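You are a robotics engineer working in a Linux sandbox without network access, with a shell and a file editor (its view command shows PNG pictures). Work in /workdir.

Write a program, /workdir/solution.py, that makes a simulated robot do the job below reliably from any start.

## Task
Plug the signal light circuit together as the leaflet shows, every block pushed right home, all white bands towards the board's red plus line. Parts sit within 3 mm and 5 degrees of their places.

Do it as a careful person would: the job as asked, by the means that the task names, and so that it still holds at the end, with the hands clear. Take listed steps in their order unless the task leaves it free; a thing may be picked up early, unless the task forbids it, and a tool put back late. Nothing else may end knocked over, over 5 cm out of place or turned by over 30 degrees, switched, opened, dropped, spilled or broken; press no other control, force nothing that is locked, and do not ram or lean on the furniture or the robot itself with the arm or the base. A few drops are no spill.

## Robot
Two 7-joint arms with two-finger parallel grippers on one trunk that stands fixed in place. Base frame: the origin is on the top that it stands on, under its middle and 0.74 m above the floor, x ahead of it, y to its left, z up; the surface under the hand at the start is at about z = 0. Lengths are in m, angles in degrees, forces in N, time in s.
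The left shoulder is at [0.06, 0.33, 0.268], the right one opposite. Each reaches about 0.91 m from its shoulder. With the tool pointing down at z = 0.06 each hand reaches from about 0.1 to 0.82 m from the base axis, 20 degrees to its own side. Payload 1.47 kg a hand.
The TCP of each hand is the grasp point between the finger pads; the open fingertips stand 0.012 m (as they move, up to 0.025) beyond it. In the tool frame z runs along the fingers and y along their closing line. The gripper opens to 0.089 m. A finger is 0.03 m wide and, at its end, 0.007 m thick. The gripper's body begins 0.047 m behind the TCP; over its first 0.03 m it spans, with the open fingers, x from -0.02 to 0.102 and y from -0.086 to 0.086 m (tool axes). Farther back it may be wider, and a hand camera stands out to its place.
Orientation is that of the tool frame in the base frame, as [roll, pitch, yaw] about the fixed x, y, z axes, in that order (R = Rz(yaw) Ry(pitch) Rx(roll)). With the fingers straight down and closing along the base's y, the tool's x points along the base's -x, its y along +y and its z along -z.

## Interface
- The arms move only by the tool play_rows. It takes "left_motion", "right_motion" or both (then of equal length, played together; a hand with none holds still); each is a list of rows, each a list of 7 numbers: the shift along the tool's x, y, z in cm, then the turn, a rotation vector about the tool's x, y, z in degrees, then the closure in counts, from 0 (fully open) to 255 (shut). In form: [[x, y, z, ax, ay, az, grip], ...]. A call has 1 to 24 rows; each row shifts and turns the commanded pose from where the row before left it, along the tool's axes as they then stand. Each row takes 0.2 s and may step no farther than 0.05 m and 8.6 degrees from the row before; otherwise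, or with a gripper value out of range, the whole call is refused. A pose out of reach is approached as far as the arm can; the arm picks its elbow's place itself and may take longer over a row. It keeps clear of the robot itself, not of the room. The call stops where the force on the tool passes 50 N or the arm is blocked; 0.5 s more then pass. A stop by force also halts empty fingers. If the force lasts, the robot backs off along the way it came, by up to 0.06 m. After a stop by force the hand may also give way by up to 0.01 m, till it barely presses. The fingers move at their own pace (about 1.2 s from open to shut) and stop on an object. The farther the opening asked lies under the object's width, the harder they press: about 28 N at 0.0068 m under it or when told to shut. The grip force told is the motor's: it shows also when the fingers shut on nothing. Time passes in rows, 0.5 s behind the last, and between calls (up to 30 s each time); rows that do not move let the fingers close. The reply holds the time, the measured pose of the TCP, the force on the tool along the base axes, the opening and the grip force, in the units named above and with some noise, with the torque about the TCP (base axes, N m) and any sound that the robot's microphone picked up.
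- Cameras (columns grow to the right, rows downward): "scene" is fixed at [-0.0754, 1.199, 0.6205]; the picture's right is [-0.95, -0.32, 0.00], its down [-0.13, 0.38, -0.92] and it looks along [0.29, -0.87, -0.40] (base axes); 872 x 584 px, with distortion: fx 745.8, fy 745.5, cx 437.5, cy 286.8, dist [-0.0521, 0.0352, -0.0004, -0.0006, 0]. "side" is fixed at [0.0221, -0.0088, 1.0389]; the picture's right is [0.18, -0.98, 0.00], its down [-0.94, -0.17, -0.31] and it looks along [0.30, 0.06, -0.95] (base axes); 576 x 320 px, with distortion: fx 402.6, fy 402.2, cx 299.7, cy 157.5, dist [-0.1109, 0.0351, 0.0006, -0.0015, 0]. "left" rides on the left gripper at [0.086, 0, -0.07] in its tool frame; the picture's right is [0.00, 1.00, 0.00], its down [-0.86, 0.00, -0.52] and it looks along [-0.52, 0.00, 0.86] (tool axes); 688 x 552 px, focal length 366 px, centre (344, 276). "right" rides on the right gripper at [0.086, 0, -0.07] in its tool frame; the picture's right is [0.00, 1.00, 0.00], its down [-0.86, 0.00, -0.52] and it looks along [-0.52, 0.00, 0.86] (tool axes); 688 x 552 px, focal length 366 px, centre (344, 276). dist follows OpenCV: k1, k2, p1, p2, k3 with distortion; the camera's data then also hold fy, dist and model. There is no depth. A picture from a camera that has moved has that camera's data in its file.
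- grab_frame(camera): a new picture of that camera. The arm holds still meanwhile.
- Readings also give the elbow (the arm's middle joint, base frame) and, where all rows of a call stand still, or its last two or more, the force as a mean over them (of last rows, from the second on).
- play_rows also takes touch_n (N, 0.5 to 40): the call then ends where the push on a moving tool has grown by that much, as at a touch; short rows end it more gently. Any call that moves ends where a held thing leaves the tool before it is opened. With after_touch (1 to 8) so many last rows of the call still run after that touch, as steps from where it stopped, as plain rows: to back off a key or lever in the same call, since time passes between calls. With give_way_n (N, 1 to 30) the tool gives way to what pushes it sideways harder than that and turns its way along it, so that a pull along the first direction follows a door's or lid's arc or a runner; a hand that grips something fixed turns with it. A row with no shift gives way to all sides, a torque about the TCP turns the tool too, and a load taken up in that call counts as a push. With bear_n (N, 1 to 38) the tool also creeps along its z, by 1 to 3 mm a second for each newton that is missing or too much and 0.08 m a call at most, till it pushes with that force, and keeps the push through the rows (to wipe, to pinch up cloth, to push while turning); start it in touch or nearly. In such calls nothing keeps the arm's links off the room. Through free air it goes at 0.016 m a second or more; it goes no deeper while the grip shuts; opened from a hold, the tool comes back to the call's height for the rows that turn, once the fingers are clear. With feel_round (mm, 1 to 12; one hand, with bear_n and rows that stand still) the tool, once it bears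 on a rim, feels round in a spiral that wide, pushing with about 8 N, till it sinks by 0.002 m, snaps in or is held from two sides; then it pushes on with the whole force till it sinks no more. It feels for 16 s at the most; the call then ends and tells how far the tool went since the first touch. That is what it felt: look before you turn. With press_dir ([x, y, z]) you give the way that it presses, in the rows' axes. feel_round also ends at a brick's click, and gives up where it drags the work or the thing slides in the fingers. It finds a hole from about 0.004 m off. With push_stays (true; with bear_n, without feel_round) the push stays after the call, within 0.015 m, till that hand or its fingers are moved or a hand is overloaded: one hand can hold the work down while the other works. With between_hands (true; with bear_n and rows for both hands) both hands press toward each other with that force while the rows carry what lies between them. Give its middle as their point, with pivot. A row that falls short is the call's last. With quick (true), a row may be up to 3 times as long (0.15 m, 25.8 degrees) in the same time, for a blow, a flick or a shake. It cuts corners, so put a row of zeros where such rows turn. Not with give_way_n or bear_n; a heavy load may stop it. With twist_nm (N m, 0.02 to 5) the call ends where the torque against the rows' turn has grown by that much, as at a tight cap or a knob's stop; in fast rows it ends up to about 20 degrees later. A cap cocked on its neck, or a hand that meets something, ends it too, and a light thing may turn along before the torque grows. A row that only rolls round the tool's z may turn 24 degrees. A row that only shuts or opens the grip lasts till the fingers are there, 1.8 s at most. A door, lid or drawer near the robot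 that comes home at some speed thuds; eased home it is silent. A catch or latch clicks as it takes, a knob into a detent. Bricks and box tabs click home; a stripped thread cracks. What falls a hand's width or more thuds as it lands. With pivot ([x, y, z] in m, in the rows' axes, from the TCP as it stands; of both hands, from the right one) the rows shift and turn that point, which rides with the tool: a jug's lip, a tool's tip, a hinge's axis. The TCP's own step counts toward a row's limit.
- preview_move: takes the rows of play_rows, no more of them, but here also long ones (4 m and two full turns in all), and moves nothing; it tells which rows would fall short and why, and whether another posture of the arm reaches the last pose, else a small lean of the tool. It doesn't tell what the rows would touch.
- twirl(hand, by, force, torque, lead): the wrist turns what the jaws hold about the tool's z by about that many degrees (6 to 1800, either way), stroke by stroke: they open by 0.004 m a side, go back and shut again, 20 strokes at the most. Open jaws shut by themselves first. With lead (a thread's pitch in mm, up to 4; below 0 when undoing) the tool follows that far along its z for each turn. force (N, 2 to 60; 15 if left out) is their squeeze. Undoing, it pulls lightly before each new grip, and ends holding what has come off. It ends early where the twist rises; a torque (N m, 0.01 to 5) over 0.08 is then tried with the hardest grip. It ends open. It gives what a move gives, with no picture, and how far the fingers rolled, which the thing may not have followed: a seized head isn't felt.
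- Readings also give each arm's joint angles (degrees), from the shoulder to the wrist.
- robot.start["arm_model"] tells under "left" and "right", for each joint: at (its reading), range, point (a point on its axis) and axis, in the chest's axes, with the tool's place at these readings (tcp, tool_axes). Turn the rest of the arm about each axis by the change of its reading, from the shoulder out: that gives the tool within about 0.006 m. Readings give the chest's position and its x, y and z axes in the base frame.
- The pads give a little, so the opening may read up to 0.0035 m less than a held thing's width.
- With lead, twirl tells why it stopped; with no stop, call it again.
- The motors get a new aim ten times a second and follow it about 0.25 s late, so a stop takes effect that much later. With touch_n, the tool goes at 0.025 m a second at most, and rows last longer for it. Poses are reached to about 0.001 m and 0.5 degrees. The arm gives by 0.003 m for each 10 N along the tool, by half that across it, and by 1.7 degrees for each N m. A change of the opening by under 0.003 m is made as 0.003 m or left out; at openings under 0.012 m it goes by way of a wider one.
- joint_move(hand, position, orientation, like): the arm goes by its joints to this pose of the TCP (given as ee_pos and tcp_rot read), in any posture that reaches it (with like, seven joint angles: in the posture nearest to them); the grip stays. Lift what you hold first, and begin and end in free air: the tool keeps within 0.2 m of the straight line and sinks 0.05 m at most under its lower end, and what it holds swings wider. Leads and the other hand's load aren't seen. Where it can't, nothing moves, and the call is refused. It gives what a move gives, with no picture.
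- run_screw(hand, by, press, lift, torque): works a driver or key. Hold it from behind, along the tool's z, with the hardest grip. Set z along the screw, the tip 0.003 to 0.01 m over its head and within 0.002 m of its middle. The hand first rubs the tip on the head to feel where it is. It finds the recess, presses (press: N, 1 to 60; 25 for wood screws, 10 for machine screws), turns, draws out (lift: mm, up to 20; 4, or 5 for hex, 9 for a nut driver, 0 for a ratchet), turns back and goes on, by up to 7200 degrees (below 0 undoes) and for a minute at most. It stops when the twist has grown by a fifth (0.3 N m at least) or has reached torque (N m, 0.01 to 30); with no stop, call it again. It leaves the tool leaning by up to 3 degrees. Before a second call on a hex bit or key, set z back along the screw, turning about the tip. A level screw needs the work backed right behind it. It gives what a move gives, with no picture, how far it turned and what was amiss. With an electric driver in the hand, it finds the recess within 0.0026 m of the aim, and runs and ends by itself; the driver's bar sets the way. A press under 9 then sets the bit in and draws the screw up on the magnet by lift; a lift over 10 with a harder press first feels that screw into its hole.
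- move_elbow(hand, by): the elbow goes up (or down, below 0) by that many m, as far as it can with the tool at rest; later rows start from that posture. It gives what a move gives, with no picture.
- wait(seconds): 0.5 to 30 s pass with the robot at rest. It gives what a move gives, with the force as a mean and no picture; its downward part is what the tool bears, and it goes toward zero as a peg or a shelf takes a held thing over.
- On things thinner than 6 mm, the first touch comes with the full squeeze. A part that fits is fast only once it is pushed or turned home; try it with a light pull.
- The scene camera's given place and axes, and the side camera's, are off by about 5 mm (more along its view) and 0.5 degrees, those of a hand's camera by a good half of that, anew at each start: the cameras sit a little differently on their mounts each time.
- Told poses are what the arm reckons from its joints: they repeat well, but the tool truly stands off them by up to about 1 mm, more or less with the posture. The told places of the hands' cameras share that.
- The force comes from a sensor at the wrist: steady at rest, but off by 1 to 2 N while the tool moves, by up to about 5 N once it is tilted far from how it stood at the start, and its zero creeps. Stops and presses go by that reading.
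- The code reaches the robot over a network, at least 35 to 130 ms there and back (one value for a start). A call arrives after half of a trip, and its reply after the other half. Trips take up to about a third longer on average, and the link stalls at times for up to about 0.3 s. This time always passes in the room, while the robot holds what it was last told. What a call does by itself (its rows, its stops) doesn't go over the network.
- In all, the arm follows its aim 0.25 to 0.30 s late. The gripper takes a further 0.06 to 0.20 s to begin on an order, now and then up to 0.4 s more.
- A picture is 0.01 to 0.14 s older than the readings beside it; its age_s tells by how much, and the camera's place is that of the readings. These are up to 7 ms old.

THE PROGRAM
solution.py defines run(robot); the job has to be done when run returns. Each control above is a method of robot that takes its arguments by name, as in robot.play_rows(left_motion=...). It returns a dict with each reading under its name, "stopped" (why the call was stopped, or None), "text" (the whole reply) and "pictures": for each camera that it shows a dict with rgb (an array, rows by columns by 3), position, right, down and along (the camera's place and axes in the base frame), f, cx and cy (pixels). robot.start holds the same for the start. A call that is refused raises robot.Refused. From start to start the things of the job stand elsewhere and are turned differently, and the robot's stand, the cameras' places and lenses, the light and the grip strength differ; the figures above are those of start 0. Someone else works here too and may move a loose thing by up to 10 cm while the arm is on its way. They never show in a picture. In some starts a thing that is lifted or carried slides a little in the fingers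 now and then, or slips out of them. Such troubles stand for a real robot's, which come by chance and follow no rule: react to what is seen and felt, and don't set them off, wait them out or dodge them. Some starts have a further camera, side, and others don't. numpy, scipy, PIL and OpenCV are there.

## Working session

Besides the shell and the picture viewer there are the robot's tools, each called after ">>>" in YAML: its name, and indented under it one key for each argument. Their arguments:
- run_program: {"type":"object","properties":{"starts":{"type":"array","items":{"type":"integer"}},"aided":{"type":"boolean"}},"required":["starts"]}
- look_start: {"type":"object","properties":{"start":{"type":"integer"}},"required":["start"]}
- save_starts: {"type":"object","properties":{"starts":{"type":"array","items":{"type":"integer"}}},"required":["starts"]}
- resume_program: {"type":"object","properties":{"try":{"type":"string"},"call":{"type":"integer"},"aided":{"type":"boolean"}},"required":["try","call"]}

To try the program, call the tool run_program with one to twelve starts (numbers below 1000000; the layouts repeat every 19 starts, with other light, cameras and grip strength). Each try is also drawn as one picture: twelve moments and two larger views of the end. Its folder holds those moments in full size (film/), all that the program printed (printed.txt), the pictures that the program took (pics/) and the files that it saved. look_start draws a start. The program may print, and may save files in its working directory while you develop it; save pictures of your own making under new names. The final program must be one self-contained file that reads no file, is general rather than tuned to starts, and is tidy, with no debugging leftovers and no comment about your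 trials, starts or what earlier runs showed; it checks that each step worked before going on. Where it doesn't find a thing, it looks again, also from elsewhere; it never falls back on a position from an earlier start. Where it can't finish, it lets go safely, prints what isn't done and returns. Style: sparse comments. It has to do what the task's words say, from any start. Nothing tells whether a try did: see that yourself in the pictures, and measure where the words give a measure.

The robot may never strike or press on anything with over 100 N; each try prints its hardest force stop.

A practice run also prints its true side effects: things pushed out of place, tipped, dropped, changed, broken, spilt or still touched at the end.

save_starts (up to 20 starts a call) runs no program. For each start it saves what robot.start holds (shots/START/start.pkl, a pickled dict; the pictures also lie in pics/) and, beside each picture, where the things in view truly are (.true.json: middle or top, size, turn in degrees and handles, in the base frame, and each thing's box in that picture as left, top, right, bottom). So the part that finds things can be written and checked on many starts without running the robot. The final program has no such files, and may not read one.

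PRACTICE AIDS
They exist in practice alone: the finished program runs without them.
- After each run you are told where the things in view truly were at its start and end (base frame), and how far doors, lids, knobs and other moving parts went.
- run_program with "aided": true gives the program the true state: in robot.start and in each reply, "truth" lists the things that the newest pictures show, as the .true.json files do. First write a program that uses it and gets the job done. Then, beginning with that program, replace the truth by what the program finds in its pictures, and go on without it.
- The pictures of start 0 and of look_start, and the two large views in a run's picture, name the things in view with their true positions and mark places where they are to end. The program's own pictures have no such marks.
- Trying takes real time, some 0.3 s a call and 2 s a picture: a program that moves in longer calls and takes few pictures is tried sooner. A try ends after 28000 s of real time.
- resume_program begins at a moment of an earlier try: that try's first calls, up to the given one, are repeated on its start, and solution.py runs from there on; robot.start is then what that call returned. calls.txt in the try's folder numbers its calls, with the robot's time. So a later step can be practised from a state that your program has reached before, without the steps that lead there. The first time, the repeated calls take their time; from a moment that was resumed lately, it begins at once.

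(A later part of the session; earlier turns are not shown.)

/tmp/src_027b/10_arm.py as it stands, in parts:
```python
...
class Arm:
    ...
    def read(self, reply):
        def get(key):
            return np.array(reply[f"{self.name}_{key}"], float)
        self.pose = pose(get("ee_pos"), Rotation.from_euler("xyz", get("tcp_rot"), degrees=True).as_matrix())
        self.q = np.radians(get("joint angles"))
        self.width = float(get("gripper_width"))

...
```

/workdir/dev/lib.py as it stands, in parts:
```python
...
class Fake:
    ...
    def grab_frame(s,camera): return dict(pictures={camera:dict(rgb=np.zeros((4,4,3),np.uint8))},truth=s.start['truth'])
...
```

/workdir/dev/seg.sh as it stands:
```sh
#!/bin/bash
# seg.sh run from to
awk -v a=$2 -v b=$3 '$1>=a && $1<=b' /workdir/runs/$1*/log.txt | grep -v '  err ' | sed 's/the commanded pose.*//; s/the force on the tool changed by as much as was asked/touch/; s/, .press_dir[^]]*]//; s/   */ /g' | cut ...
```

```bash
cd /workdir; cat src/30_shapes.py src/35_view.py src/40_world.py
```

```text
# ---------------------------------------------------------------- what the things look like

# Hue (degrees), saturation and value: each range fades out over the margin that follows it.
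# They hold for pictures that are scaled so that the bare board reads BOARD_GREY.
COLOURS = {"red": ((-15, 8, 6), (0.45, 1, 0.15), (45, 255, 20)),
           "orange": ((19, 34, 4), (0.60, 1, 0.10), (50, 255, 20)),
           "yellow": ((41, 60, 4), (0.62, 1, 0.10), (50, 255, 20)),
           "green": ((105, 160, 20), (0.35, 1, 0.15), (35, 255, 15)),
           "purple": ((265, 305, 15), (0.30, 1, 0.12), (35, 255, 15)),
           "sky": ((190, 216, 12), (0.22, 1, 0.14), (30, 255, 15)),
           "navy": ((205, 235, 12), (0.32, 1, 0.14), (35, 255, 15)),
           "beige": ((33, 52, 10), (0.22, 0.55, 0.10), (60, 255, 25)),
           "white": ((0, 360, 1), (0, 0.13, 0.09), (110, 255, 35)),
           "paper": ((0, 360, 1), (0, 0.22, 0.08), (70, 255, 25)),
           "black": ((0, 360, 1), (0, 0.22, 0.14), (0, 75, 25)),
           "metal": ((0, 360, 1), (0, 0.18, 0.10), (70, 255, 30))}
CHANNEL = {name: k for k, name in enumerate(COLOURS)}
BOARD_GREY = 160
EDGE_WAYS = 8
BEVEL = 0.0004


class Shape:
    """Sample points on the faces and edges of a thing. A part is (colour, low, high, round axis), in mm."""

    def __init__(self, parts, step, mark=0):
        self.boxes = [Box(pose(), np.array(low) * MM, np.array(high) * MM) for _, low, high, _ in parts]
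        centres = np.array([box.frame[:3, 3] for box in self.boxes])
        solids = np.array([box.half * (1 if axis is None else np.where(np.arange(3) == axis, 1, 0.75))
                           for box, (*_, axis) in zip(self.boxes, parts)])
        self.cores = np.stack([centres - solids + BEVEL, centres + solids - BEVEL], 1).astype(np.float32)
        rows = []
        for k, (box, (colour, *_, axis)) in enumerate(zip(self.boxes, parts)):
            pitch = min(step * MM, max(box.half.min(), 0.45 * step * MM))
            faces = self.box_faces(box.half, pitch) if axis is None else self.rod_faces(box.half, axis, pitch)
            groups = [(*face, CHANNEL[colour]) for face in faces]
            if axis is None:
                groups += [(*edge, -1) for edge in self.box_edges(box.half, 0.8 * step * MM)]
            rows += [np.c_[p + centres[k], np.broadcast_to(d, p.shape), np.tile((size, channel, k), (len(p), 1))]
                     for p, d, size, channel in groups]
        rows = np.vstack(rows)
        rows = rows[(np.abs(rows[:, None, :3] - centres) >= solids).any(2).all(1)].astype(np.float32)
        self.points, self.ways, self.sizes = rows[:, :3], rows[:, 3:6], rows[:, 6]
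        self.channel, self.part = rows[:, 7].astype(int), rows[:, 8].astype(int)
        self.edge = self.channel < 0
        self.points -= BEVEL * self.edge[:, None] * (1 - self.ways) * np.sign(self.points - centres[self.part])
        self.mark, self.mark_colour = mark, parts[mark][0]
        self.middle, self.mark_middle = centres[0], centres[mark]
        corners = np.vstack([box.corners() for box in self.boxes])
        self.bounds = Box(pose(), corners.min(0), corners.max(0))

    @staticmethod
    def cells(half, pitch):
        count = max(1, round(2 * half / pitch))
        return (np.arange(count) + 0.5) * 2 * half / count - half

    def box_faces(self, half, pitch):
        for axis, sign in itertools.product(range(3), (-1, 1)):
            points = grid(*[[sign * (h + 1e-4)] if a == axis else self.cells(h, pitch) for a, h in enumerate(half)])
            yield points, sign * np.eye(3)[axis], 4e6 * half.prod() / half[axis] / len(points)

    def box_edges(self, half, pitch):
        for axis in range(3):
            along = self.cells(half[axis], pitch)
            points = grid(*[along if a == axis else [-h - 1e-4, h + 1e-4] for a, h in enumerate(half)])
            yield points, np.eye(3)[axis], min(2.5, half.min() / MM / 2) * 2 * half[axis] / MM / len(along)

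    def rod_faces(self, half, axis, pitch):
        radius, along = half[axis - 1], self.cells(half[axis], pitch)
        count = max(6, round(2 * math.pi * radius / pitch))
        for angle in np.arange(count) * 2 * math.pi / count:
            normal = np.roll([0, math.cos(angle), math.sin(angle)], axis)
            area = 4e6 * math.pi * radius * half[axis] / count / len(along)
            yield radius * normal + np.outer(along, np.eye(3)[axis]), normal, area
        for points, normal, area in self.box_faces(half, pitch):
            if normal[axis]:
                yield points[np.linalg.norm(np.delete(points, axis, 1), axis=1) < radius], normal, area


def block_parts(kind):
    """The parts of a block and the one to look for; z = 0 under the body, the band towards +y."""
    colour, *_ = kind.split()
    paint = {"resistor": "beige", "link": "purple", "fuse": "white", "battery": "orange"}.get(
        kind, "black" if "button" in kind else colour)
    height = 18 if kind == "battery" else 22
    parts = [(paint, (-10.5, -18, 0), (10.5, 18, height), None)]
    if kind == "battery":
        parts += [(paint, (-8.8, -16.3, 18), (8.8, 10.2, 64), None)]
    elif kind == "resistor":
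        parts += [("sky", (-3.3, -9, 22.2), (3.3, 9, 28.8), 1)]
    elif kind == "fuse":
        parts += [("metal", (-3, -11.5, 22), (3, 11.5, 29), None)]
    elif kind == "link":
        parts += [("metal", (-1.6, -11, 26.8), (1.6, 11, 30), None)]
    elif "button" in kind:
        parts += [(colour, (-6.5, -6.5, 25), (6.5, 6.5, 29), 2), ("metal", (-8, -8, 22), (8, 8, 25), 2)]
    else:
        parts += [(colour, (-5, -5, 22), (5, 5, 35.7), 2)]
    if banded(kind):
        parts += [("white", (-10.7, 10.5, 0.36 * height), (10.7, 18.2, height + 0.2), None)]
    parts += [("metal", (-1.7, y - 1.7, -15), (1.7, y + 1.7, 0), None) for y in (-9.5, 9.5)]
    return parts, int(kind in ("resistor", "battery") or "button" in kind)


def banded(kind):
    return kind == "battery" or "light" in kind


# The leaflet's steps: which block goes where on the board, whose y points to the red line.
COLUMNS, ROWS = (-0.096, -0.026, 0.035, 0.096), (0.052, 0.0, -0.052)
CIRCUIT = [(kind, (x, y))
           for x, colour in zip(COLUMNS[1:], ("green", "red", "yellow"))
           for kind, y in zip((colour + " light", "resistor", colour + " button"), ROWS)]
CIRCUIT += [(kind, (COLUMNS[0], y)) for kind, y in zip(("link", "fuse", "battery"), ROWS)]
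KINDS = [kind for kind, _ in CIRCUIT]
BLOCKS = {kind: Shape(parts, 3.0, mark) for kind in KINDS for parts, mark in [block_parts(kind)]}

BOARD_TOP, RACK_TOP = 0.028, 0.022
RACK_SLOTS = grid((-0.032, 0.032), (-0.058, 0, 0.058))
# The frames of the board and the racks lie on their tops.
FIXTURES = {"board": Shape([("white", (-135, -100, -28), (135, 100, 0), None)], 7),
            "black": Shape([("black", (-64, -92, -22), (64, 92, 0), None)], 5),
            "navy": Shape([("navy", (-64, -92, -22), (64, 92, 0), None)], 5)}
PRINT_STEP = 0.0004
LANDMARKS = np.vstack([grid(COLUMNS, [y + d for y in ROWS for d in (-0.0095, 0.0095)]),
                       grid(COLUMNS, (-0.0798, 0.0798)), [(-0.118, 0.0798)]])


def print_darkness(x, y):
    """How dark the board's print is at these places on it."""
    def bar(cx, cy, wide, high):
        return np.maximum(np.abs(x - cx) - wide / 2, np.abs(y - cy) - high / 2)

    def ink(distance):
        return np.clip(0.5 - distance / 0.0006, 0, 1)

    layers = [ink(bar(0, s * 0.0798, 0.193, 0.0023)) * 0.75 for s in (-1, 1)]
    layers += [ink(bar(-0.118, *size)) * 0.75
               for size in ((0.0798, 0.02, 0.004), (0.0798, 0.004, 0.02), (-0.0798, 0.02, 0.004))]
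    for cx in COLUMNS:
        layers += [ink(bar(cx, s * cy, 0.0015, high)) * 0.8
                   for s in (-1, 1) for cy, high in ((0.0705, 0.018), (0.026, 0.033))]
        for cy in ROWS:
            layers += [ink(np.abs(bar(cx, cy, 0.0235, 0.0385)) - 0.0003) * 0.5]
            layers += [ink(np.hypot(x - cx, y - cy - d) - 0.0025) for d in (-0.0095, 0.0095)]
    return np.max(layers, 0).astype(np.float32)


def patch(centre, reach, step):
    """A square raster of points (x, y, 0) round the centre, y by rows."""
    side = np.arange(-round(reach / step), round(reach / step) + 1) * step
    x, y = np.meshgrid(centre[0] + side, centre[1] + side)
    return np.stack([x, y, 0 * x], -1)


PRINTS = [print_darkness(*patch(mark, 0.0068, PRINT_STEP)[..., :2].transpose(2, 0, 1)) for mark in LANDMARKS]


# ---------------------------------------------------------------- seeing

def colour_table():
    """For each 6-bit RGB value, how well it fits each colour."""
    rgb = (grid(*[np.arange(64) * 4 + 2] * 3)[None] / 255).astype(np.float32)
    hue, saturation, value = cv2.cvtColor(rgb, cv2.COLOR_RGB2HSV)[0].T
    saturation, value = saturation * value / (value + 0.02), 255 * value
    table = []
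    for (h0, h1, fade), *ranges in COLOURS.values():
        fit = np.clip(1 - (np.abs((hue - (h0 + h1) / 2 + 180) % 360 - 180) - (h1 - h0) / 2) / fade, 0, 1)
        for level, (low, high, fade) in zip((saturation, value), ranges):
            fit *= np.clip(1 - np.maximum(low - level, level - high) / fade, 0, 1)
        table.append((255 * fit).astype(np.uint8))
    return np.array(table)


COLOUR_TABLE = colour_table()


def blocked(points, eye, low, high):
    """Which points a box hides from the eye; all in the box's axes."""
    ray = 1 / (eye - points + 1e-9)
    a, b = (low - points) * ray, (high - points) * ray
    enter, leave = np.minimum(a, b).max(-1), np.maximum(a, b).min(-1)
    return (leave > np.maximum(enter, 0)) & (enter < 1)


class View:
    """A picture of a hand's camera, as maps of colour fit, colour evidence and edge evidence."""

    def __init__(self, picture, arm, screens=()):
        self.arm, self.screens = arm, list(screens)
        self.told, self.opening = arm.pose @ arm.mount, arm.width
        self.f, self.centre = float(picture["f"]), np.array([picture["cx"], picture["cy"]], np.float32) - 0.5
        self.picture = picture["rgb"]
        self.height, self.width = self.picture.shape[:2]
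        self.develop()

    def develop(self):
        """Apply what is known of the camera. The maps are large, so they are made only when needed."""
        self.balanced = cv2.GaussianBlur((self.picture * self.arm.gains).clip(0, 255).astype(np.uint8), (0, 0), 0.6)
        self.grey, self.open = self.balanced[..., 1].copy(), self.past_fingers()
        for name in ("fits", "maps"):
            vars(self).pop(name, None)

    @cached_property
    def fits(self):
        r, g, b = (self.balanced.astype(np.int32) >> 2).transpose(2, 0, 1)
        return COLOUR_TABLE.take(r * 4096 + g * 64 + b, 1) * self.open

    @cached_property
    def maps(self):
        return np.array([(127.5 * layer * self.open + 128).clip(0, 255).astype(np.uint8) for layer in self.layers()])

    def layers(self):
        around = (int(self.f * 0.08 / max(self.told[2, 3] - 0.02, 0.1)),) * 2
        share = cv2.blur(self.open.astype(np.float32), around) + 1e-3
        for fit in self.fits:
            fit = fit.astype(np.float32) / 255
            yield fit - 0.4 - 0.6 * cv2.blur(fit, around) / share
        light = np.log(cv2.GaussianBlur(self.balanced.astype(np.float32), (0, 0), 0.6) + 25)
        dx, dy = (cv2.Sobel(light, -1, *way, scale=1 / 8) for way in ((1, 0), (0, 1)))
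        xx, xy, yy = (cv2.transform(a * b, np.full((1, 3), 1 / 3)) for a, b in ((dx, dx), (dx, dy), (dy, dy)))
        for angle in np.arange(EDGE_WAYS) * math.pi / EDGE_WAYS:
            c, s = math.cos(angle), math.sin(angle)
            along, across = c * c * xx + 2 * c * s * xy + s * s * yy, s * s * xx - 2 * c * s * xy + c * c * yy
            strength = np.sqrt(np.maximum(across - 2 * along, 0))
            yield 1.25 * strength / (strength + 0.035) - 0.25

    @property
    def pose(self):
        return self.told @ self.arm.camera_error

    def past_fingers(self):
        mask = np.zeros((self.height, self.width), np.uint8)
        mask[2:-22, 2:-2] = 1
        eye = inverse(self.arm.mount @ self.arm.camera_error)
        for box in gripper_boxes(self.opening)[:10]:
            points = apply(eye, box.skin(0.01))
            corners = self.pixels(points[points[:, 2] > 0.02])
            if len(corners):
                hull = cv2.convexHull(corners.astype(np.int32))
                cv2.fillConvexPoly(mask, hull, 0)
                cv2.polylines(mask, [hull], True, 0, 5)
        return mask

    def pixels(self, seen):
        return seen[..., :2] * (self.f / np.maximum(seen[..., 2:], 1e-3)) + self.centre

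    def project(self, points):
        return self.pixels(apply(inverse(self.pose), points))

    def ray(self, pixel):
        return self.pose[:3, :3] @ np.r_[(pixel - self.centre) / self.f, 1]

    def sample(self, stack, pixels, channel=0):
        u = pixels[..., 0].clip(0, self.width - 1)
        v = pixels[..., 1].clip(0, self.height - 1) + self.height * channel
        u, v = (np.atleast_2d(a).astype(np.float32) for a in (u, v))
        return cv2.remap(stack.reshape(-1, self.width), u, v, cv2.INTER_LINEAR).reshape(pixels.shape[:-1])

    def shows(self, points, screens=()):
        """Which of these points the picture shows, past the fingers and the boxes."""
        seen = self.sample(self.open, self.project(points)) > 0
        for box in [*self.screens, *screens]:
            local = inverse(box.frame)
            seen &= ~blocked(apply(local, points), apply(local, self.pose[None, :3, 3]), MM - box.half, box.half - MM)
        return seen

    def sight(self, shape, poses, pick=slice(None)):
        """For each pose, the weight of the shape's points in the picture and the map to read for them."""
        relative = (inverse(self.pose) @ poses).astype(np.float32)
        eye = inverse(relative)[:, None, :3, 3]
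        points, ways, edge = shape.points[pick], shape.ways[pick], shape.edge[pick]
        back = eye - points
        facing = (back * ways).sum(-1) / np.sqrt((back * back).sum(-1))
        weight = shape.sizes[pick] * np.where(edge, np.sqrt(np.maximum(1 - facing ** 2, 0)), np.maximum(facing, 0))
        for low, high in shape.cores[:2]:
            weight *= ~blocked(points, eye, low, high)
        run = self.pixels(apply(relative, points + MM * ways)) - self.pixels(apply(relative, points))
        way = np.round(np.arctan2(run[..., 1], run[..., 0]) * EDGE_WAYS / math.pi).astype(int) % EDGE_WAYS
        return weight, np.where(edge, len(COLOURS) + way, shape.channel[pick])

    def evidence(self, points, poses, channel):
        pixels = self.pixels(apply((inverse(self.pose) @ poses).astype(np.float32), points))
        return (self.sample(self.maps, pixels, channel).astype(np.float32) - 128) / 127.5

    def clear_of(self, board, mark, screens):
        return self.shows(apply(board, patch(mark, 0.006, 0.006).reshape(-1, 3)), screens).all()

    def landmarks(self, board, reach, screens=()):
        """The board's printed marks that are found within reach of their places, and their pixels."""
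< truncated lines 293-417 >
... 3] - point) + 0.3 * (1 - view.shows(around).mean()))


def print_misses(found, board):
    return np.concatenate([(view.project(apply(board, marks[:, :3])) - marks[:, 3:]).ravel() for view, marks in found])


class Block:
    def __init__(self, kind, T):
        self.kind, self.shape, self.pose = kind, BLOCKS[kind], T
        self.slot, self.home = None, False

    @property
    def middle(self):
        return apply(self.pose, self.shape.middle[None])[0]

    def boxes(self):
        return [box.moved(self.pose) for box in self.shape.boxes]

    def balls(self, T):
        return np.array([[*(T @ box.frame)[:3, 3], np.linalg.norm(box.half) * 0.9] for box in self.shape.boxes])


class World:
    """What is known of the board, the racks, the leaflet and the blocks."""

    def __init__(self):
        self.fixtures, self.leaflet, self.blocks, self.held = {}, None, [], []

    @property
    def board(self):
        return self.fixtures["board"]

    def fixture_boxes(self):
        return [FIXTURES[name].boxes[0].moved(T) for name, T in self.fixtures.items()]

    def leaflet_box(self):
        return Box(self.leaflet @ turn("y", 30), (-0.003, -0.22, 0), (0.1, 0.22, 0.31))

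    def obstacles(self, but=None):
        if self.leaflet is None:
            return [Box(shift(0.40) @ turn("y", 30), (0, -1, 0), (0.2, 1, 0.31))]
        return [self.leaflet_box(), *self.fixture_boxes(),
                *(block.shape.bounds.moved(block.pose) for block in self.blocks if block is not but)]

    def surroundings(self, point, but=None):
        """All that fingers could meet near this point."""
        near = [block for block in self.blocks if block is not but and np.linalg.norm(block.middle - point) < 0.16]
        boxes = [box for box in (*self.fixture_boxes(), *ROOM, *STAND, *FEET) if box.distance(point) < 0.2]
        return [self.leaflet_box(), *boxes, *(box for block in near for box in block.boxes())]

    def walls(self, point, but):
        """The surroundings of a block's middle, without what it lies on."""
        return [box for box in self.surroundings(point, but) if box.corners()[:, 2].max() > point[2] - 0.007]

    def move_board(self, T):
        for block in self.blocks:
            if block.slot is not None:
                block.pose = T @ inverse(self.board) @ block.pose
        self.fixtures["board"] = T

    def track_board(self, views, screens=()):
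        """Fit the board's pose to its printed marks. Returns whether the board is about where it was."""
        screens, begin = [*screens, *self.screens()], self.board
        expected = sum(view.clear_of(begin, mark, screens) for view in views for mark in LANDMARKS)
        found = [(view, view.landmarks(begin, 0.005, screens)) for view in views]

        def moved(x):
            return begin @ flat_pose(x[0] * MM, x[1] * MM, 0, x[2])

        def misses(x):
            return np.r_[x * (0.7, 0.7, 3), print_misses(found, moved(x))]

        x = least_squares(misses, np.zeros(3), loss="soft_l1").x
        if (np.abs(misses(x)[3:]) < 2).sum() / 2 < 0.4 * expected - 1:
            return False
        self.move_board(moved(x))
        return True

    def screens(self, but=None):
        return self.fixture_boxes() + [box for block in self.blocks if block is not but for box in block.boxes()[:2]]

    def find_board(self, views):
        shape = FIXTURES["board"]
        field = mosaic(views, "white", BOARD_TOP)
        T = find_slab(field, shape.boxes[0].half[:2], BOARD_TOP, range(0, 180, 3))
        T = refine(shape, views, T, (5, 5, 0, 0, 0, 2))
        line = grid(np.linspace(-0.125, 0.095, 60), np.linspace(0.072, 0.087, 10), [0])

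        def red_line(T):
            return sum(view.sample(view.fits, view.project(apply(T, line)), CHANNEL["red"]).mean() for view in views)

        T = max(T, T @ turn("z", 180), key=red_line)
        if sum(len(view.landmarks(T, 0.007)) for view in views) < 8:
            return False
        self.move_board(T)
        return True

    def find_racks(self, views):
        for colour in ("black", "navy"):
            shape = FIXTURES[colour]
            T = find_slab(mosaic(views, colour, RACK_TOP), shape.boxes[0].half[:2], RACK_TOP, range(0, 180, 4))
            self.fixtures[colour] = refine(shape, views, T, (4, 4, 0, 0, 0, 2))

    def find_leaflet(self, views):
        field = mosaic(views, "paper", 0)
        for name, T in self.fixtures.items():
            field[over(T, FIXTURES[name].boxes[0].half, MAP, 0.012)] = -0.3
        field[MAP[..., 0] < 0.33] = -1
        self.leaflet = find_slab(field, (0.05, 0.21), 0, range(-30, 31, 2), 0.025) @ shift(-0.05)

    def calibrate(self, views):
        """Fit the board's pose and the cameras' mounts to the printed marks. Returns whether they agree."""
        arms = list({view.arm.name: view.arm for view in views}.values())
        spread = np.array([0.003, 0.003, 0.006, 0.006, 0.006, 0.006])
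        begin = self.board

        def assume(x):
            self.fixtures["board"] = begin @ flat_pose(x[0] * MM, x[1] * MM, 0, x[2])
            for arm, error in zip(arms, x[3:].reshape(-1, 6)):
                arm.camera_error = twist(error * spread)

        def misses(x):
            assume(x)
            return np.r_[x[3:], print_misses(found, self.board)]

        x = np.zeros(3 + 6 * len(arms))
        for reach in (0.008, 0.003):
            found = [(view, view.landmarks(self.board, reach, self.screens())) for view in views]
            x = least_squares(misses, x, loss="soft_l1").x
            assume(x)
        near = [view.arm for view, marks in found if len(marks) >= 6 and view.told[2, 3] < 0.25]
        if min(near.count(arm) for arm in arms) < 2 or np.median(np.abs(print_misses(found, self.board))) > 0.6:
            assume(0 * x)
            return False
        blank = apply(self.board, grid((-0.061, 0.005, 0.066), np.linspace(-0.07, 0.07, 15), [0]))
        for arm in arms:
            greys = np.vstack([view.picture[tuple(view.project(blank[view.shows(blank)]).astype(int).T[::-1])]
                               for view in views if view.arm is arm])
            arm.gains = BOARD_GREY / np.median(greys, 0)
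        for view in views:
            view.develop()
        return True

    def supports(self):
        return [(None, None)] + [(T, FIXTURES[name].boxes[0].half) for name, T in self.fixtures.items()]

    def missing(self, kind):
        return KINDS.count(kind) - sum(block.kind == kind for block in self.blocks + self.held)

    def spare(self, kind):
        return [block for block in self.blocks if block.kind == kind and not block.slot]

    def at(self, slot):
        return next((block for block in self.blocks if block.slot == slot), None)

    def done(self, slot):
        return self.at(slot) is not None and self.at(slot).home

    def in_the_way(self, slot):
        room = Box(self.board @ shift(*slot), (-0.024, -0.02, 0), (0.024, 0.02, 0.06))
        return [block for block in self.blocks
                if not block.slot and box_gaps(block.pose[None], block.shape.boxes, [room]).min() < 0]

    def in_reach(self, point):
        x, y = point[0], abs(point[1])
        return (0 < x < 0.62 and y < 0.55 and math.hypot(x - 0.06, y - 0.33) > 0.07
                and self.leaflet_box().distance(point * (1, 1, 0) + (0, 0, 0.002)) > 0)

    def rest_poses(self, shape, view, pixel):
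        """Poses at rest in which the block's mark would show at this pixel."""
        marks = apply(RESTS, shape.mark_middle[None])[:, 0]
        eye, ray, found = view.pose[:3, 3], view.ray(pixel), []
        for top, half in self.supports():
            lift = np.where(RESTS[:, 2, 2] > 0.5, 0.018, 0) if top is None else top[2, 3]
            placed = RESTS.copy()
            placed[:, :3, 3] += eye + np.outer((marks[:, 2] + lift - eye[2]) / ray[2], ray) - marks
            middles = apply(placed, shape.middle[None])[:, 0]
            if top is None:
                borne = ~np.any([over(*support, middles, -0.004) for support in self.supports()[1:]], 0)
            else:
                borne = over(top, half, middles)
            found += list(placed[borne])
        return np.array(found)

    def spots(self, shape, views):
        """Pictures and pixels at which the mark of such a block may show, best first."""
        found, channel = [], CHANNEL[shape.mark_colour]
        for view in views:
            size = view.f * 0.55 * np.median(shape.boxes[shape.mark].half) / (view.pose[2, 3] - 0.02)
            inner, outer = (cv2.blur(cv2.blur(view.fits[channel], (k, k)), (k, k)).astype(np.float32)
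                            for k in (int(2.5 * size) | 1, int(9 * size) | 1))
            field = cv2.GaussianBlur(inner - 1.3 * outer, (0, 0), 1.5)
            v, u = np.nonzero((field == cv2.dilate(field, np.ones((int(5 * size) | 1,) * 2))) & (field > 30))
            found += [(field[y, x], view, np.array([x, y], float)) for x, y in zip(u, v)]
        return [(view, pixel) for _, view, pixel in sorted(found, key=lambda f: -f[0]) if view.ray(pixel)[2] < -0.3]

    def best_rest(self, shape, views, poses):
        """The best fit that can be reached from these poses by sliding and turning on the level."""
        screens, pick = self.screens(), slice(None, None, 3)
        step = 0.5 * np.median(shape.boxes[shape.mark].half)
        nudges = np.array([shift(*nudge) for nudge in step * grid((-1, 0, 1), (-1, 0, 1))])
        poses, scores = nudges[:, None] @ poses, 0
        for view in views:
            weight, channel = view.sight(shape, poses[4], pick)
            scores += np.array([(weight * view.evidence(shape.points[pick], row, channel)).sum(1) for row in poses])
        starts = [poses[scores[:, k].argmax(), k] for k in np.argsort(-scores.max(0))[:5]]
        if max(Match(shape, views, T, screens).edges for T in starts[:3]) < 0.08:
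            return None
        matches = [Match(shape, views, refine(shape, views, T, (2, 2, 0, 0, 0, 6), None, screens, 3, 60), screens)
                   for T in starts]
        T = max(matches, key=lambda m: m.score).pose
        return self.settle(shape, views, T, screens)

    def settle(self, shape, views, T, screens):
        """Fit a loose block, and let it lean where several pictures agree that it does."""
        level = Match(shape, views, refine(shape, views, T, (1.5, 1.5, 0, 0, 0, 4), None, screens), screens)
        if level.shown < 1.5 or level.edges < 0.15:
            return level
        free = Match(shape, views, refine(shape, views, level.pose, (2, 2, 2.5, 6, 6, 3), None, screens, 9), screens)
        hooked = T[2, 2] > 0.7 and T[2, 3] < RACK_TOP - MM
        return free if hooked or free.score > level.score * 1.15 and gap(free.pose, level.pose)[1] > 5 else level

    def standing(self, kind, views):
        """Matches for such a block in the racks and in its own places on the board."""
        shape, screens = BLOCKS[kind], self.screens()
        places = [self.fixtures[rack] @ shift(x, y) for rack in ("black", "navy") for x, y in RACK_SLOTS]
        for T in places + [self.board @ shift(*slot) for wanted, slot in CIRCUIT if wanted == kind]:
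            near = pictures_of(views, T[:3, 3] + (0, 0, 0.02))[:4]
            match = max((Match(shape, near, T @ turn("z", flip), screens) for flip in (0, 180)[:1 + banded(kind)]),
                        key=lambda m: m.score)
            if match.mark > 0.25 and match.body > 0.2:
                fitted = refine(shape, near, match.pose, (1, 1, 0, 0, 0, 0), None, screens, 4)
                match = Match(shape, near, fitted, screens)
                if match.sure or T[2, 3] < BOARD_TOP - MM:
                    yield match

    def slot_of(self, block):
        """The place in the circuit that the block stands in, if any."""
        for kind, slot in CIRCUIT:
            distance, angle = gap(self.board @ shift(*slot), block.pose)
            if kind == block.kind and distance < 0.003 and (angle < 5 or angle > 175 and not banded(kind)):
                return slot
        return None

    def loose(self, kind, views):
        shape, wanted = BLOCKS[kind], self.missing(kind)
        taken, tries = [box for block in self.blocks for box in block.boxes()[:2]], 0
        for view, pixel in self.spots(shape, views):
            ray = view.ray(pixel)
            line = view.pose[:3, 3] + np.outer((np.linspace(0.01, 0.05, 9) - view.pose[2, 3]) / ray[2], ray)
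            if not self.in_reach(line[0]) or any(box.distance(line).min() < 0.002 for box in taken):
                continue
            poses = self.rest_poses(shape, view, pixel)
            near = [view] + [other for other in pictures_of(views, line[2]) if other is not view][:3]
            match, tries = self.best_rest(shape, near, poses) if len(poses) else None, tries + 1
            if match and match.likely:
                yield match
                if match.sure:
                    taken += Block(kind, match.pose).boxes()[:2]
                    wanted -= 1
            if wanted == 0 or tries > 20:
                return

    def find_blocks(self, views):
        """Add the blocks that are not known and that these pictures show."""
        for search in (self.standing, self.loose):
            found = [(match, kind) for kind in BLOCKS if self.missing(kind) for match in search(kind, views)]
            for match, kind in sorted(found, key=lambda f: -f[0].rate):
                block = Block(kind, match.pose)
                if (match.likely and self.missing(kind)
                        and all(np.linalg.norm(other.middle - block.middle) > 0.017 for other in self.blocks)):
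                    block.slot = self.slot_of(block)
                    self.blocks.append(block)

    def find_again(self, view, block):
        """Fit a block at rest to one near picture. Returns False if it should show there and does not."""
        shape, screens = block.shape, self.screens(block)

        def fit(T):
            return Match(shape, [view], refine(shape, [view], T, (1.5, 1.5, 0, 0, 0, 3), None, screens), screens)

        match = fit(block.pose)
        if not match.sure:
            wide = fit(refine(shape, [view], block.pose, (5, 5, 0, 0, 0, 10), None, screens, 6, 240, faces=0.5))
            match = max(match, wide, key=lambda m: m.edges)
        if match.fair:
            turned = Match(shape, [view], match.pose @ turn("z", 180), screens)
            block.pose = (turned if banded(block.kind) and turned.rate > match.rate + 0.02 else match).pose
        return match.fair or Match(shape, [view], block.pose, screens).shown < 0.5

    def seat_height(self, views, block):
        """How far a plugged block stands above the board, or None if it does not show."""
        shape, screens = block.shape, self.screens(block)
        match = Match(shape, views, refine(shape, views, block.pose, (0, 0, 2.5, 0, 0, 0), None, screens), screens)
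        return match.pose[2, 3] - BOARD_TOP if match.fair else None
```

```bash
cd /workdir; dev/seg.sh 028_start134 155 204
```

```text
 158 262.4 hold left [32, 33] [-0. 0.4 -0.6 0.1 -0. 0. ] e0.48 b0.69 m0.69 s1.36
 158 262.4 plug left 
 159 264.6 joint right [ 0.369 -0.124 0.397] [ 31 -45 4 139 -3 54 95] off 0.0 0.046 
 160 268.5 joint left [0.271 0.051 0.142] [ 52 -16 1 149 0 47 152] off 3.0 0.0212 
 162 269.6 hold left [34] [ 0. -0. -0.1 -0. -0. 0. ] e0.58 b0.73 m0.73 s0.71
 162 269.6 board 34 True [ 0.1 -0.3 0. 0. 0. -0.1]
 163 273.1 rows left 3 [-0.02 0.02 6.35 0. 0. 0.07] 255 {'touch_n': 6} -> [0.2721, 0.0504, 0.0789] [-0.1, -0.3, -0.2] 0.0212 
 163 273.1 push_home left 
 164 275.8 rows left 13 [0.01 0. 3.71 0. 0. 0. ] 255 {'touch_n': 22} -> [0.2709, 0.0511, 0.0578] [-0.9, -0.1, -1.0] 0.0212 heard: snap | stopped in row 10 (left hand): touch; 
 165 277.1 rows left 1 [0. 0. 0. 0. 0. 0.] 171 {} -> [0.272, 0.0501, 0.0613] [0.0, -0.3, -0.1] 0.0288 
 166 278.8 rows left 5 [-0.02 -0. -6.69 0. 0. 0. ] 171 {} -> [0.2716, 0.0502, 0.1286] [-0.2, -0.2, 0.0] 0.0288 
 168 279.9 home [35] red light True z-1.2 e0.58 b0.91 m0.91 s1.00
 168 279.9 take left resistor plug c0.6 at [0.343 0.2333 0.033 ]
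 169 281.9 rows left 1 [0. 0. 0. 0. 0. 0.] 160 {} -> [0.2717, 0.0501, 0.1286] [-0.1, -0.1, -0.1] 0.0328 
 170 285.3 joint left [0.343 0.233 0.125] [ 19 -25 0 159 0 46 19] off 0.0 0.0328 
 172 286.4 again 36 resistor True [-0.1 -0.8 0. 0. 0. 0.1] e0.77 b0.80 m0.68 s1.00
 173 289.0 rows left 2 [ 0.08 0.01 4.37 0. 0. -0.12] 160 {'touch_n': 6} -> [0.3438, 0.2331, 0.0814] [0.0, -0.4, 0.0] 0.0328 
 174 290.8 rows left 3 [-0. 0. 3. 0. 0. 0.] 160 {'touch_n': 6} -> [0.3439, 0.2329, 0.0514] [0.0, -0.3, -0.1] 0.0328 
 175 292.2 rows left 1 [0. 0. 0. 0. 0. 0.] 255 {} -> [0.344, 0.2329, 0.0515] [0.0, -0.4, -0.1] 0.0208 
 176 295.1 rows left 7 [ 0. 0. -9.1 0. 0. 0. ] 255 {} -> [0.3437, 0.2332, 0.1414] [0.0, -0.4, -0.2] 0.0208 
 176 295.1 plug left 
 177 296.9 joint left [ 0.28 -0.001 0.142] [ 57 -7 0 140 0 47 -24] off 4.0 0.0208 
 179 298.0 hold left [37] [ 0. -0. 1.8 -0. -0. 0. ] e0.33 b0.75 m0.63 s0.68
 179 298.0 board 37 True [-0.1 1. 0. 0. 0. 0.3]
 180 301.6 rows left 3 [-0.1 0.01 6.54 -0. 0. -0.26] 255 {'touch_n': 6} -> [0.2797, -0.0001, 0.0761] [-0.1, -0.3, -0.3] 0.0208 
 180 301.6 push_home left 
 181 304.4 rows left 13 [ 0.01 -0. 3.65 0. 0. 0. ] 255 {'touch_n': 22} -> [0.2793, -0.0007, 0.0573] [-0.5, -0.6, 0.7] 0.0208 heard: snap | stopped in row 11 (left hand): touch; 
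 182 305.5 rows left 1 [0. 0. 0. 0. 0. 0.] 171 {} -> [0.2795, 0.0002, 0.0576] [0.1, -0.6, -0.1] 0.0288 
 183 307.1 rows left 5 [-0.01 0. -6.74 0. 0. 0. ] 171 {} -> [0.2797, 0.0003, 0.1254] [0.3, -0.5, 0.0] 0.0288 
 185 308.2 home [38] resistor True z-0.9 e0.62 b0.81 m0.67 s1.00
 185 308.2 take right red button plug c0.5 at [ 0.363 -0.243 0.033]
 186 310.1 rows right 1 [0. 0. 0. 0. 0. 0.] 160 {} -> [0.3693, -0.1239, 0.3973] [0.7, -0.4, 0.1] 0.0328 
 187 312.6 joint right [ 0.363 -0.243 0.125] [ 16 -21 0 156 0 45 8] off 0.0 0.0328 
 189 313.7 again 39 red button True [-0.4 0.1 -0. 0. 0. -0.2] e0.52 b0.69 m0.95 s1.00
 190 316.4 rows right 2 [-0.01 0.04 4.37 -0. 0. 0.16] 160 {'touch_n': 6} -> [0.3624, -0.2433, 0.0813] [-0.1, -0.3, 0.4] 0.0328 
 191 318.4 rows right 3 [-0. 0. 3. 0. 0. 0.] 160 {'touch_n': 6} -> [0.3626, -0.2434, 0.0514] [0.0, -0.2, 0.0] 0.0328 
 192 319.8 rows right 1 [0. 0. 0. 0. 0. 0.] 255 {} -> [0.3627, -0.2435, 0.0515] [0.1, -0.1, 0.0] 0.0208 
 193 321.8 rows right 7 [ 0. 0. -9.1 0. 0. 0. ] 255 {} -> [0.3629, -0.2435, 0.1427] [0.1, -0.3, -0.1] 0.0208 
 193 321.8 plug right 
 194 323.6 joint left [0.439 0.255 0.217] [ 18 -11 -8 130 1 66 -24] off 0.0 0.0288 
 195 325.5 joint right [ 0.288 -0.051 0.142] [ 50 -14 0 147 0 47 -49] off 1.0 0.0208 
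 197 326.6 hold right [40] [-0. -0. -0.4 -0. -0. -0. ] e0.58 b0.76 m0.90 s0.71
 197 326.6 board 40 True [-0.8 0.6 0. 0. 0. 0.1]
 198 330.1 rows right 3 [ 0.04 -0.07 6.32 0. -0. -0.05] 255 {'touch_n': 6} -> [0.2875, -0.0511, 0.0788] [0.0, -0.2, 0.0] 0.0208 
 198 330.1 push_home right 
 199 333.1 rows right 13 [-0.01 0. 3.7 0. 0. 0. ] 255 {'touch_n': 22} -> [0.2876, -0.0503, 0.0575] [-0.6, -0.6, 1.0] 0.0208 heard: snap | stopped in row 12 (right hand): touch; 
 200 334.1 rows right 1 [0. 0. 0. 0. 0. 0.] 171 {} -> [0.2876, -0.0503, 0.0574] [0.0, -0.2, 0.1] 0.0288 
 201 335.7 rows right 5 [ 0.02 -0. -6.72 0. 0. 0. ] 171 {} -> [0.2877, -0.0509, 0.1241] [0.1, -0.1, -0.1] 0.0288 
 203 336.8 home [41] red button True z-2.0 e0.72 b0.83 m0.95 s0.96
 203 336.8 take left yellow light pass c2.1 at [0.4255 0.2712 0.0105]
 204 338.7 rows left 1 [0. 0. 0. 0. 0. 0.] 129 {} -> [0.4392, 0.255, 0.2166] [0.2, -0.6, -0.3] 0.044 
```

```bash
cd /workdir; cat > /tmp/rise.py <<'E'
import re,glob,collections
rows=[]
for f in sorted(glob.glob('runs/02[1-8]_*/log.txt')):
    L=open(f).read().splitlines()
    for i,l in enumerate(L):
        if 'heard: snap' in l:
            m=re.search(r'-> \[([^\]]*)\] \[([^\]]*)\]',l)
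            z=float(m[1].split(',')[2]); fz=float(m[2].split(',')[2])
            for l2 in L[i+1:i+5]:
                if ' rows ' in l2 and ' 171 ' in l2 or ' rows ' in l2 and ' 255 ' not in l2:
                    m2=re.search(r'-> \[([^\]]*)\] \[([^\]]*)\]',l2)
                    z2=float(m2[1].split(',')[2])
                    rows.append((round((z2-z)*1000,1),fz,f.split('/')[1],l.split()[0],'feel' if 'feel_round' in l else ''))
                    break
print(len(rows))
print(collections.Counter(round(r[0]) for r in rows))
for r in sorted(rows)[-25:]: print(r)
E
python3 /tmp/rise.py; grep -n '^ 164 \|^ 165 ' runs/028_start134/log.txt | cut -c1-700; cat dev/hook.py
```

```text
372
Counter({0: 366, 1: 2, 4: 2, 2: 1, -1: 1})
(0.1, 1.5, '027_start130', '239', '')
(0.1, 1.6, '027_start123', '420', '')
(0.2, 0.0, '027_start128', '79', '')
(0.2, 0.1, '027_start121', '78', '')
(0.2, 0.1, '027_start129', '112', '')
(0.2, 0.3, '028_start137', '270', '')
(0.2, 0.4, '021_start106', '63', '')
(0.2, 0.7, '027_start129', '220', '')
(0.2, 1.0, '023_start119', '205', '')
(0.2, 1.1, '023_start119', '86', '')
(0.2, 1.2, '027_start131', '162', '')
(0.2, 2.0, '021_start107', '165', '')
(0.3, -8.2, '028_start141', '103', '')
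(0.3, -8.1, '027_start126', '289', '')
(0.3, -7.1, '028_start134', '323', '')
(0.3, -0.6, '027_start129', '294', '')
(0.3, 0.7, '027_start129', '94', '')
(0.3, 0.7, '028_start134', '181', '')
(0.3, 0.9, '027_start131', '79', '')
(0.3, 1.1, '028_start146', '238', '')
(0.6, -8.1, '028_start141', '335', '')
(0.9, 25.0, '027_start128', '61', '')
(1.7, 0.1, '028_start133', '334', '')
(3.5, -1.0, '028_start134', '164', '')
(4.2, -0.7, '028_start137', '127', '')
164: 164  275.8   rows left 13 [0.01 0.   3.71 0.   0.   0.  ] 255 {'touch_n': 22} -> [0.2709, 0.0511, 0.0578] [-0.9, -0.1, -1.0] 0.0212 heard: snap | stopped in row 10 (left hand): the force on the tool changed by as much as was asked; the commanded pose now lies on the row's line, as far along as the tool got
165: 165  277.1   rows left 1 [0. 0. 0. 0. 0. 0.] 171 {} -> [0.272, 0.0501, 0.0613] [0.0, -0.3, -0.1] 0.0288 


# ---- DEV HOOK
import pickle as _pk, sys as _sys, time as _time, traceback as _tb
_LOG = open('log.txt', 'w'); _PK = open('views.pkl', 'wb'); _S = dict(n=0, t=0, truth=None, job=None)
np.set_printoptions(linewidth=200, precision=4, suppress=True)
def _log(*a): print('%4d %6.1f' % (_S['n'], _S['t']), *a, file=_LOG, flush=True)
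class _Proxy:
    def __init__(s, r): s.r = r; s.start = r.start; s.Refused = r.Refused
    def __getattr__(s, name):
        def call(**k):
            try: rep = getattr(s.r, name)(**k)
            except s.r.Refused as e:
                _S['n'] += 1; _log('REFUSED', name, str(e)[:300]); raise
            _S['n'] += 1; _S['t'] = rep.get('time', _S['t']) or _S['t']
            if rep.get('truth') is not None: _S['truth'] = rep['truth']
            txt = rep['text']
            known = ('time', 'left_', 'right_', 'left j', 'right j', 'chest')
            extra = ' | '.join(l for l in txt.split('\n') if l and not l.startswith(known))
            if name == 'play_rows':
                h = 'left' if 'left_motion' in k else 'right'; rows = np.array(k[h + '_motion'])
                _log('  rows', h, len(rows), rows[:, :6].sum(0).round(2), int(rows[-1, 6]), {a: b for a, b in k.items() if 'motion' not in a}, '->', rep[h + '_ee_pos'], rep[h + '_contact_force'], rep[h + '_gripper_width'], extra[:400])
            elif name == 'joint_move':
                h = k['hand']; _log('  joint', h, np.round(k['position'], 3), np.round(k['like']).astype(int), 'off', np.abs(np.array(k['like']) - rep[h + '_joint angles']).max().round(), rep[h + '_gripper_width'], extra[:300])
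            elif name == 'wait' and 'heard' in txt: _log('  wait', extra[:200])
            return rep
        return call
def _wrap(cls, name, fmt=None):
    f = getattr(cls, name)
    def g(self, *a, **k):
        _log(name, *[getattr(x, 'name', None) or getattr(x, 'kind', None) or (x if isinstance(x, str) else (f'{x.arm.name} {x.block.kind} {x.grip and x.grip.use} c{x.cost:.1f} at {x.block.middle}' if isinstance(x, Pick) else '')) for x in a])
        try: return f(self, *a, **k)
        except Trouble as e:
            if not hasattr(e, 'seen'): e.seen = 1; _log('TROUBLE', name, e)
            raise
    setattr(cls, name, g)
for _n in ('survey', 'take', 'drag', 'put_down', 'hand_over', 'plug', 'push_home', 'press_again', 'recover', 'inspect', 'check_board'): _wrap(Job, _n)
_look = Job.look
def _look2(self, arm):
    v = _look(self, arm); w = self.world
    v.index = _S['views'] = _S.get('views', -1) + 1
    _pk.dump(dict(i=v.index, n=_S['n'], tag=_sys._getframe(1).f_code.co_name, hand=arm.name, png=cv2.imencode('.png', v.picture, [cv2.IMWRITE_PNG_COMPRESSION, 1])[1], f=v.f, centre=v.centre,
                  arms={a.name: dict(pose=a.pose, mount=a.mount, width=a.width, camera_error=a.camera_error, gains=a.gains, kind=a.block and a.block.kind, hold=a.hold, grip=a.grip and tuple(a.grip)) for a in self.arms},
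                  fixtures=dict(w.fixtures), leaflet=w.leaflet, blocks=[(b.kind, b.pose, b.slot) for b in w.blocks], truth=_S['truth']), _PK); _PK.flush()
    return v
Job.look = _look2
def _delta(A, B):
    D = inverse(A) @ B
    return np.r_[D[:3, 3] * 1000, np.degrees(rotvec(D[:3, :3]))].round(1)
_ch = Job.check_hold
def _ch2(self, arm, views):
    H = arm.hold; r = _ch(self, arm, views); m = Match(arm.block.shape, views, arm.pose @ arm.hold)
    _log(' hold', arm.name, [v.index for v in views], _delta(H, arm.hold), 'e%.2f b%.2f m%.2f s%.2f' % (m.edges, m.body, m.mark, m.shown)); return r
Job.check_hold = _ch2
_fa = World.find_again
def _fa2(self, view, block, *a):
    T = block.pose; r = _fa(self, view, block, *a); m = Match(block.shape, [view], block.pose, self.screens(block))
    if banded(block.kind): _log(' flip', block.kind, '%.3f' % (m.rate - Match(block.shape, [view], block.pose @ turn('z', 180), self.screens(block)).rate))
    _log(' again', view.index, block.kind, r, _delta(T, block.pose), 'e%.2f b%.2f m%.2f s%.2f' % (m.edges, m.body, m.mark, m.shown)); return r
World.find_again = _fa2
_tbd = World.track_board
def _tbd2(self, views, *a):
    T = self.board; r = _tbd(self, views, *a); _log(' board', views[0].index, r, _delta(T, self.board)); return r
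World.track_board = _tbd2
_sh = World.seat_height
def _sh2(self, views, block):
    r = _sh(self, views, block); s = self.screens(block)
    m = Match(block.shape, views, refine(block.shape, views, block.pose, (0, 0, 2.5, 0, 0, 0), None, s), s)
    _log(' home', [v.index for v in views], block.kind, r is not None, 'z%.1f' % (1000 * (m.pose[2, 3] - BOARD_TOP)), 'e%.2f b%.2f m%.2f s%.2f' % (m.edges, m.body, m.mark, m.shown)); return r
World.seat_height = _sh2
_run = run
def run(robot):
    t0 = _time.time()
    try: _run(_Proxy(robot))
    except Exception:
        _log(_tb.format_exc()); raise
    finally: _log('END real %.0f' % (_time.time() - t0))
_sl = Mover.slide
def _sl2(self, arm, goal, *a, **k):
    r = _sl(self, arm, goal, *a, **k)
    if r: _log('  err', arm.name, (1000 * (arm.pose - goal)[:3, 3]).round(1), 'ang %.2f' % gap(arm.pose, goal)[1], 'tilt %.0f' % math.degrees(math.acos(min(1, -goal[2, 2]))))
    return r
Mover.slide = _sl2
```

```bash
cd /workdir; sed -n '160,170p;428,432p' runs/028_start134/calls.txt | cut -c1-160; cat > solution.py <<'E'
def run(robot):
    reply = robot.grab_frame(camera="scene")
    for thing in reply.get("truth") or robot.start.get("truth"):
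        print(thing)
E
```

```text
160 268.5 s joint_move
161 269.6 s wait
162 269.7 s grab_frame
163 273.1 s play_rows
164 275.8 s play_rows
165 277.1 s play_rows
166 278.8 s play_rows
167 279.9 s wait
168 279.9 s grab_frame
169 281.9 s play_rows
170 285.3 s joint_move
428 702.0 s grab_frame
429 707.4 s joint_move
430 708.5 s wait
431 708.6 s grab_frame
```

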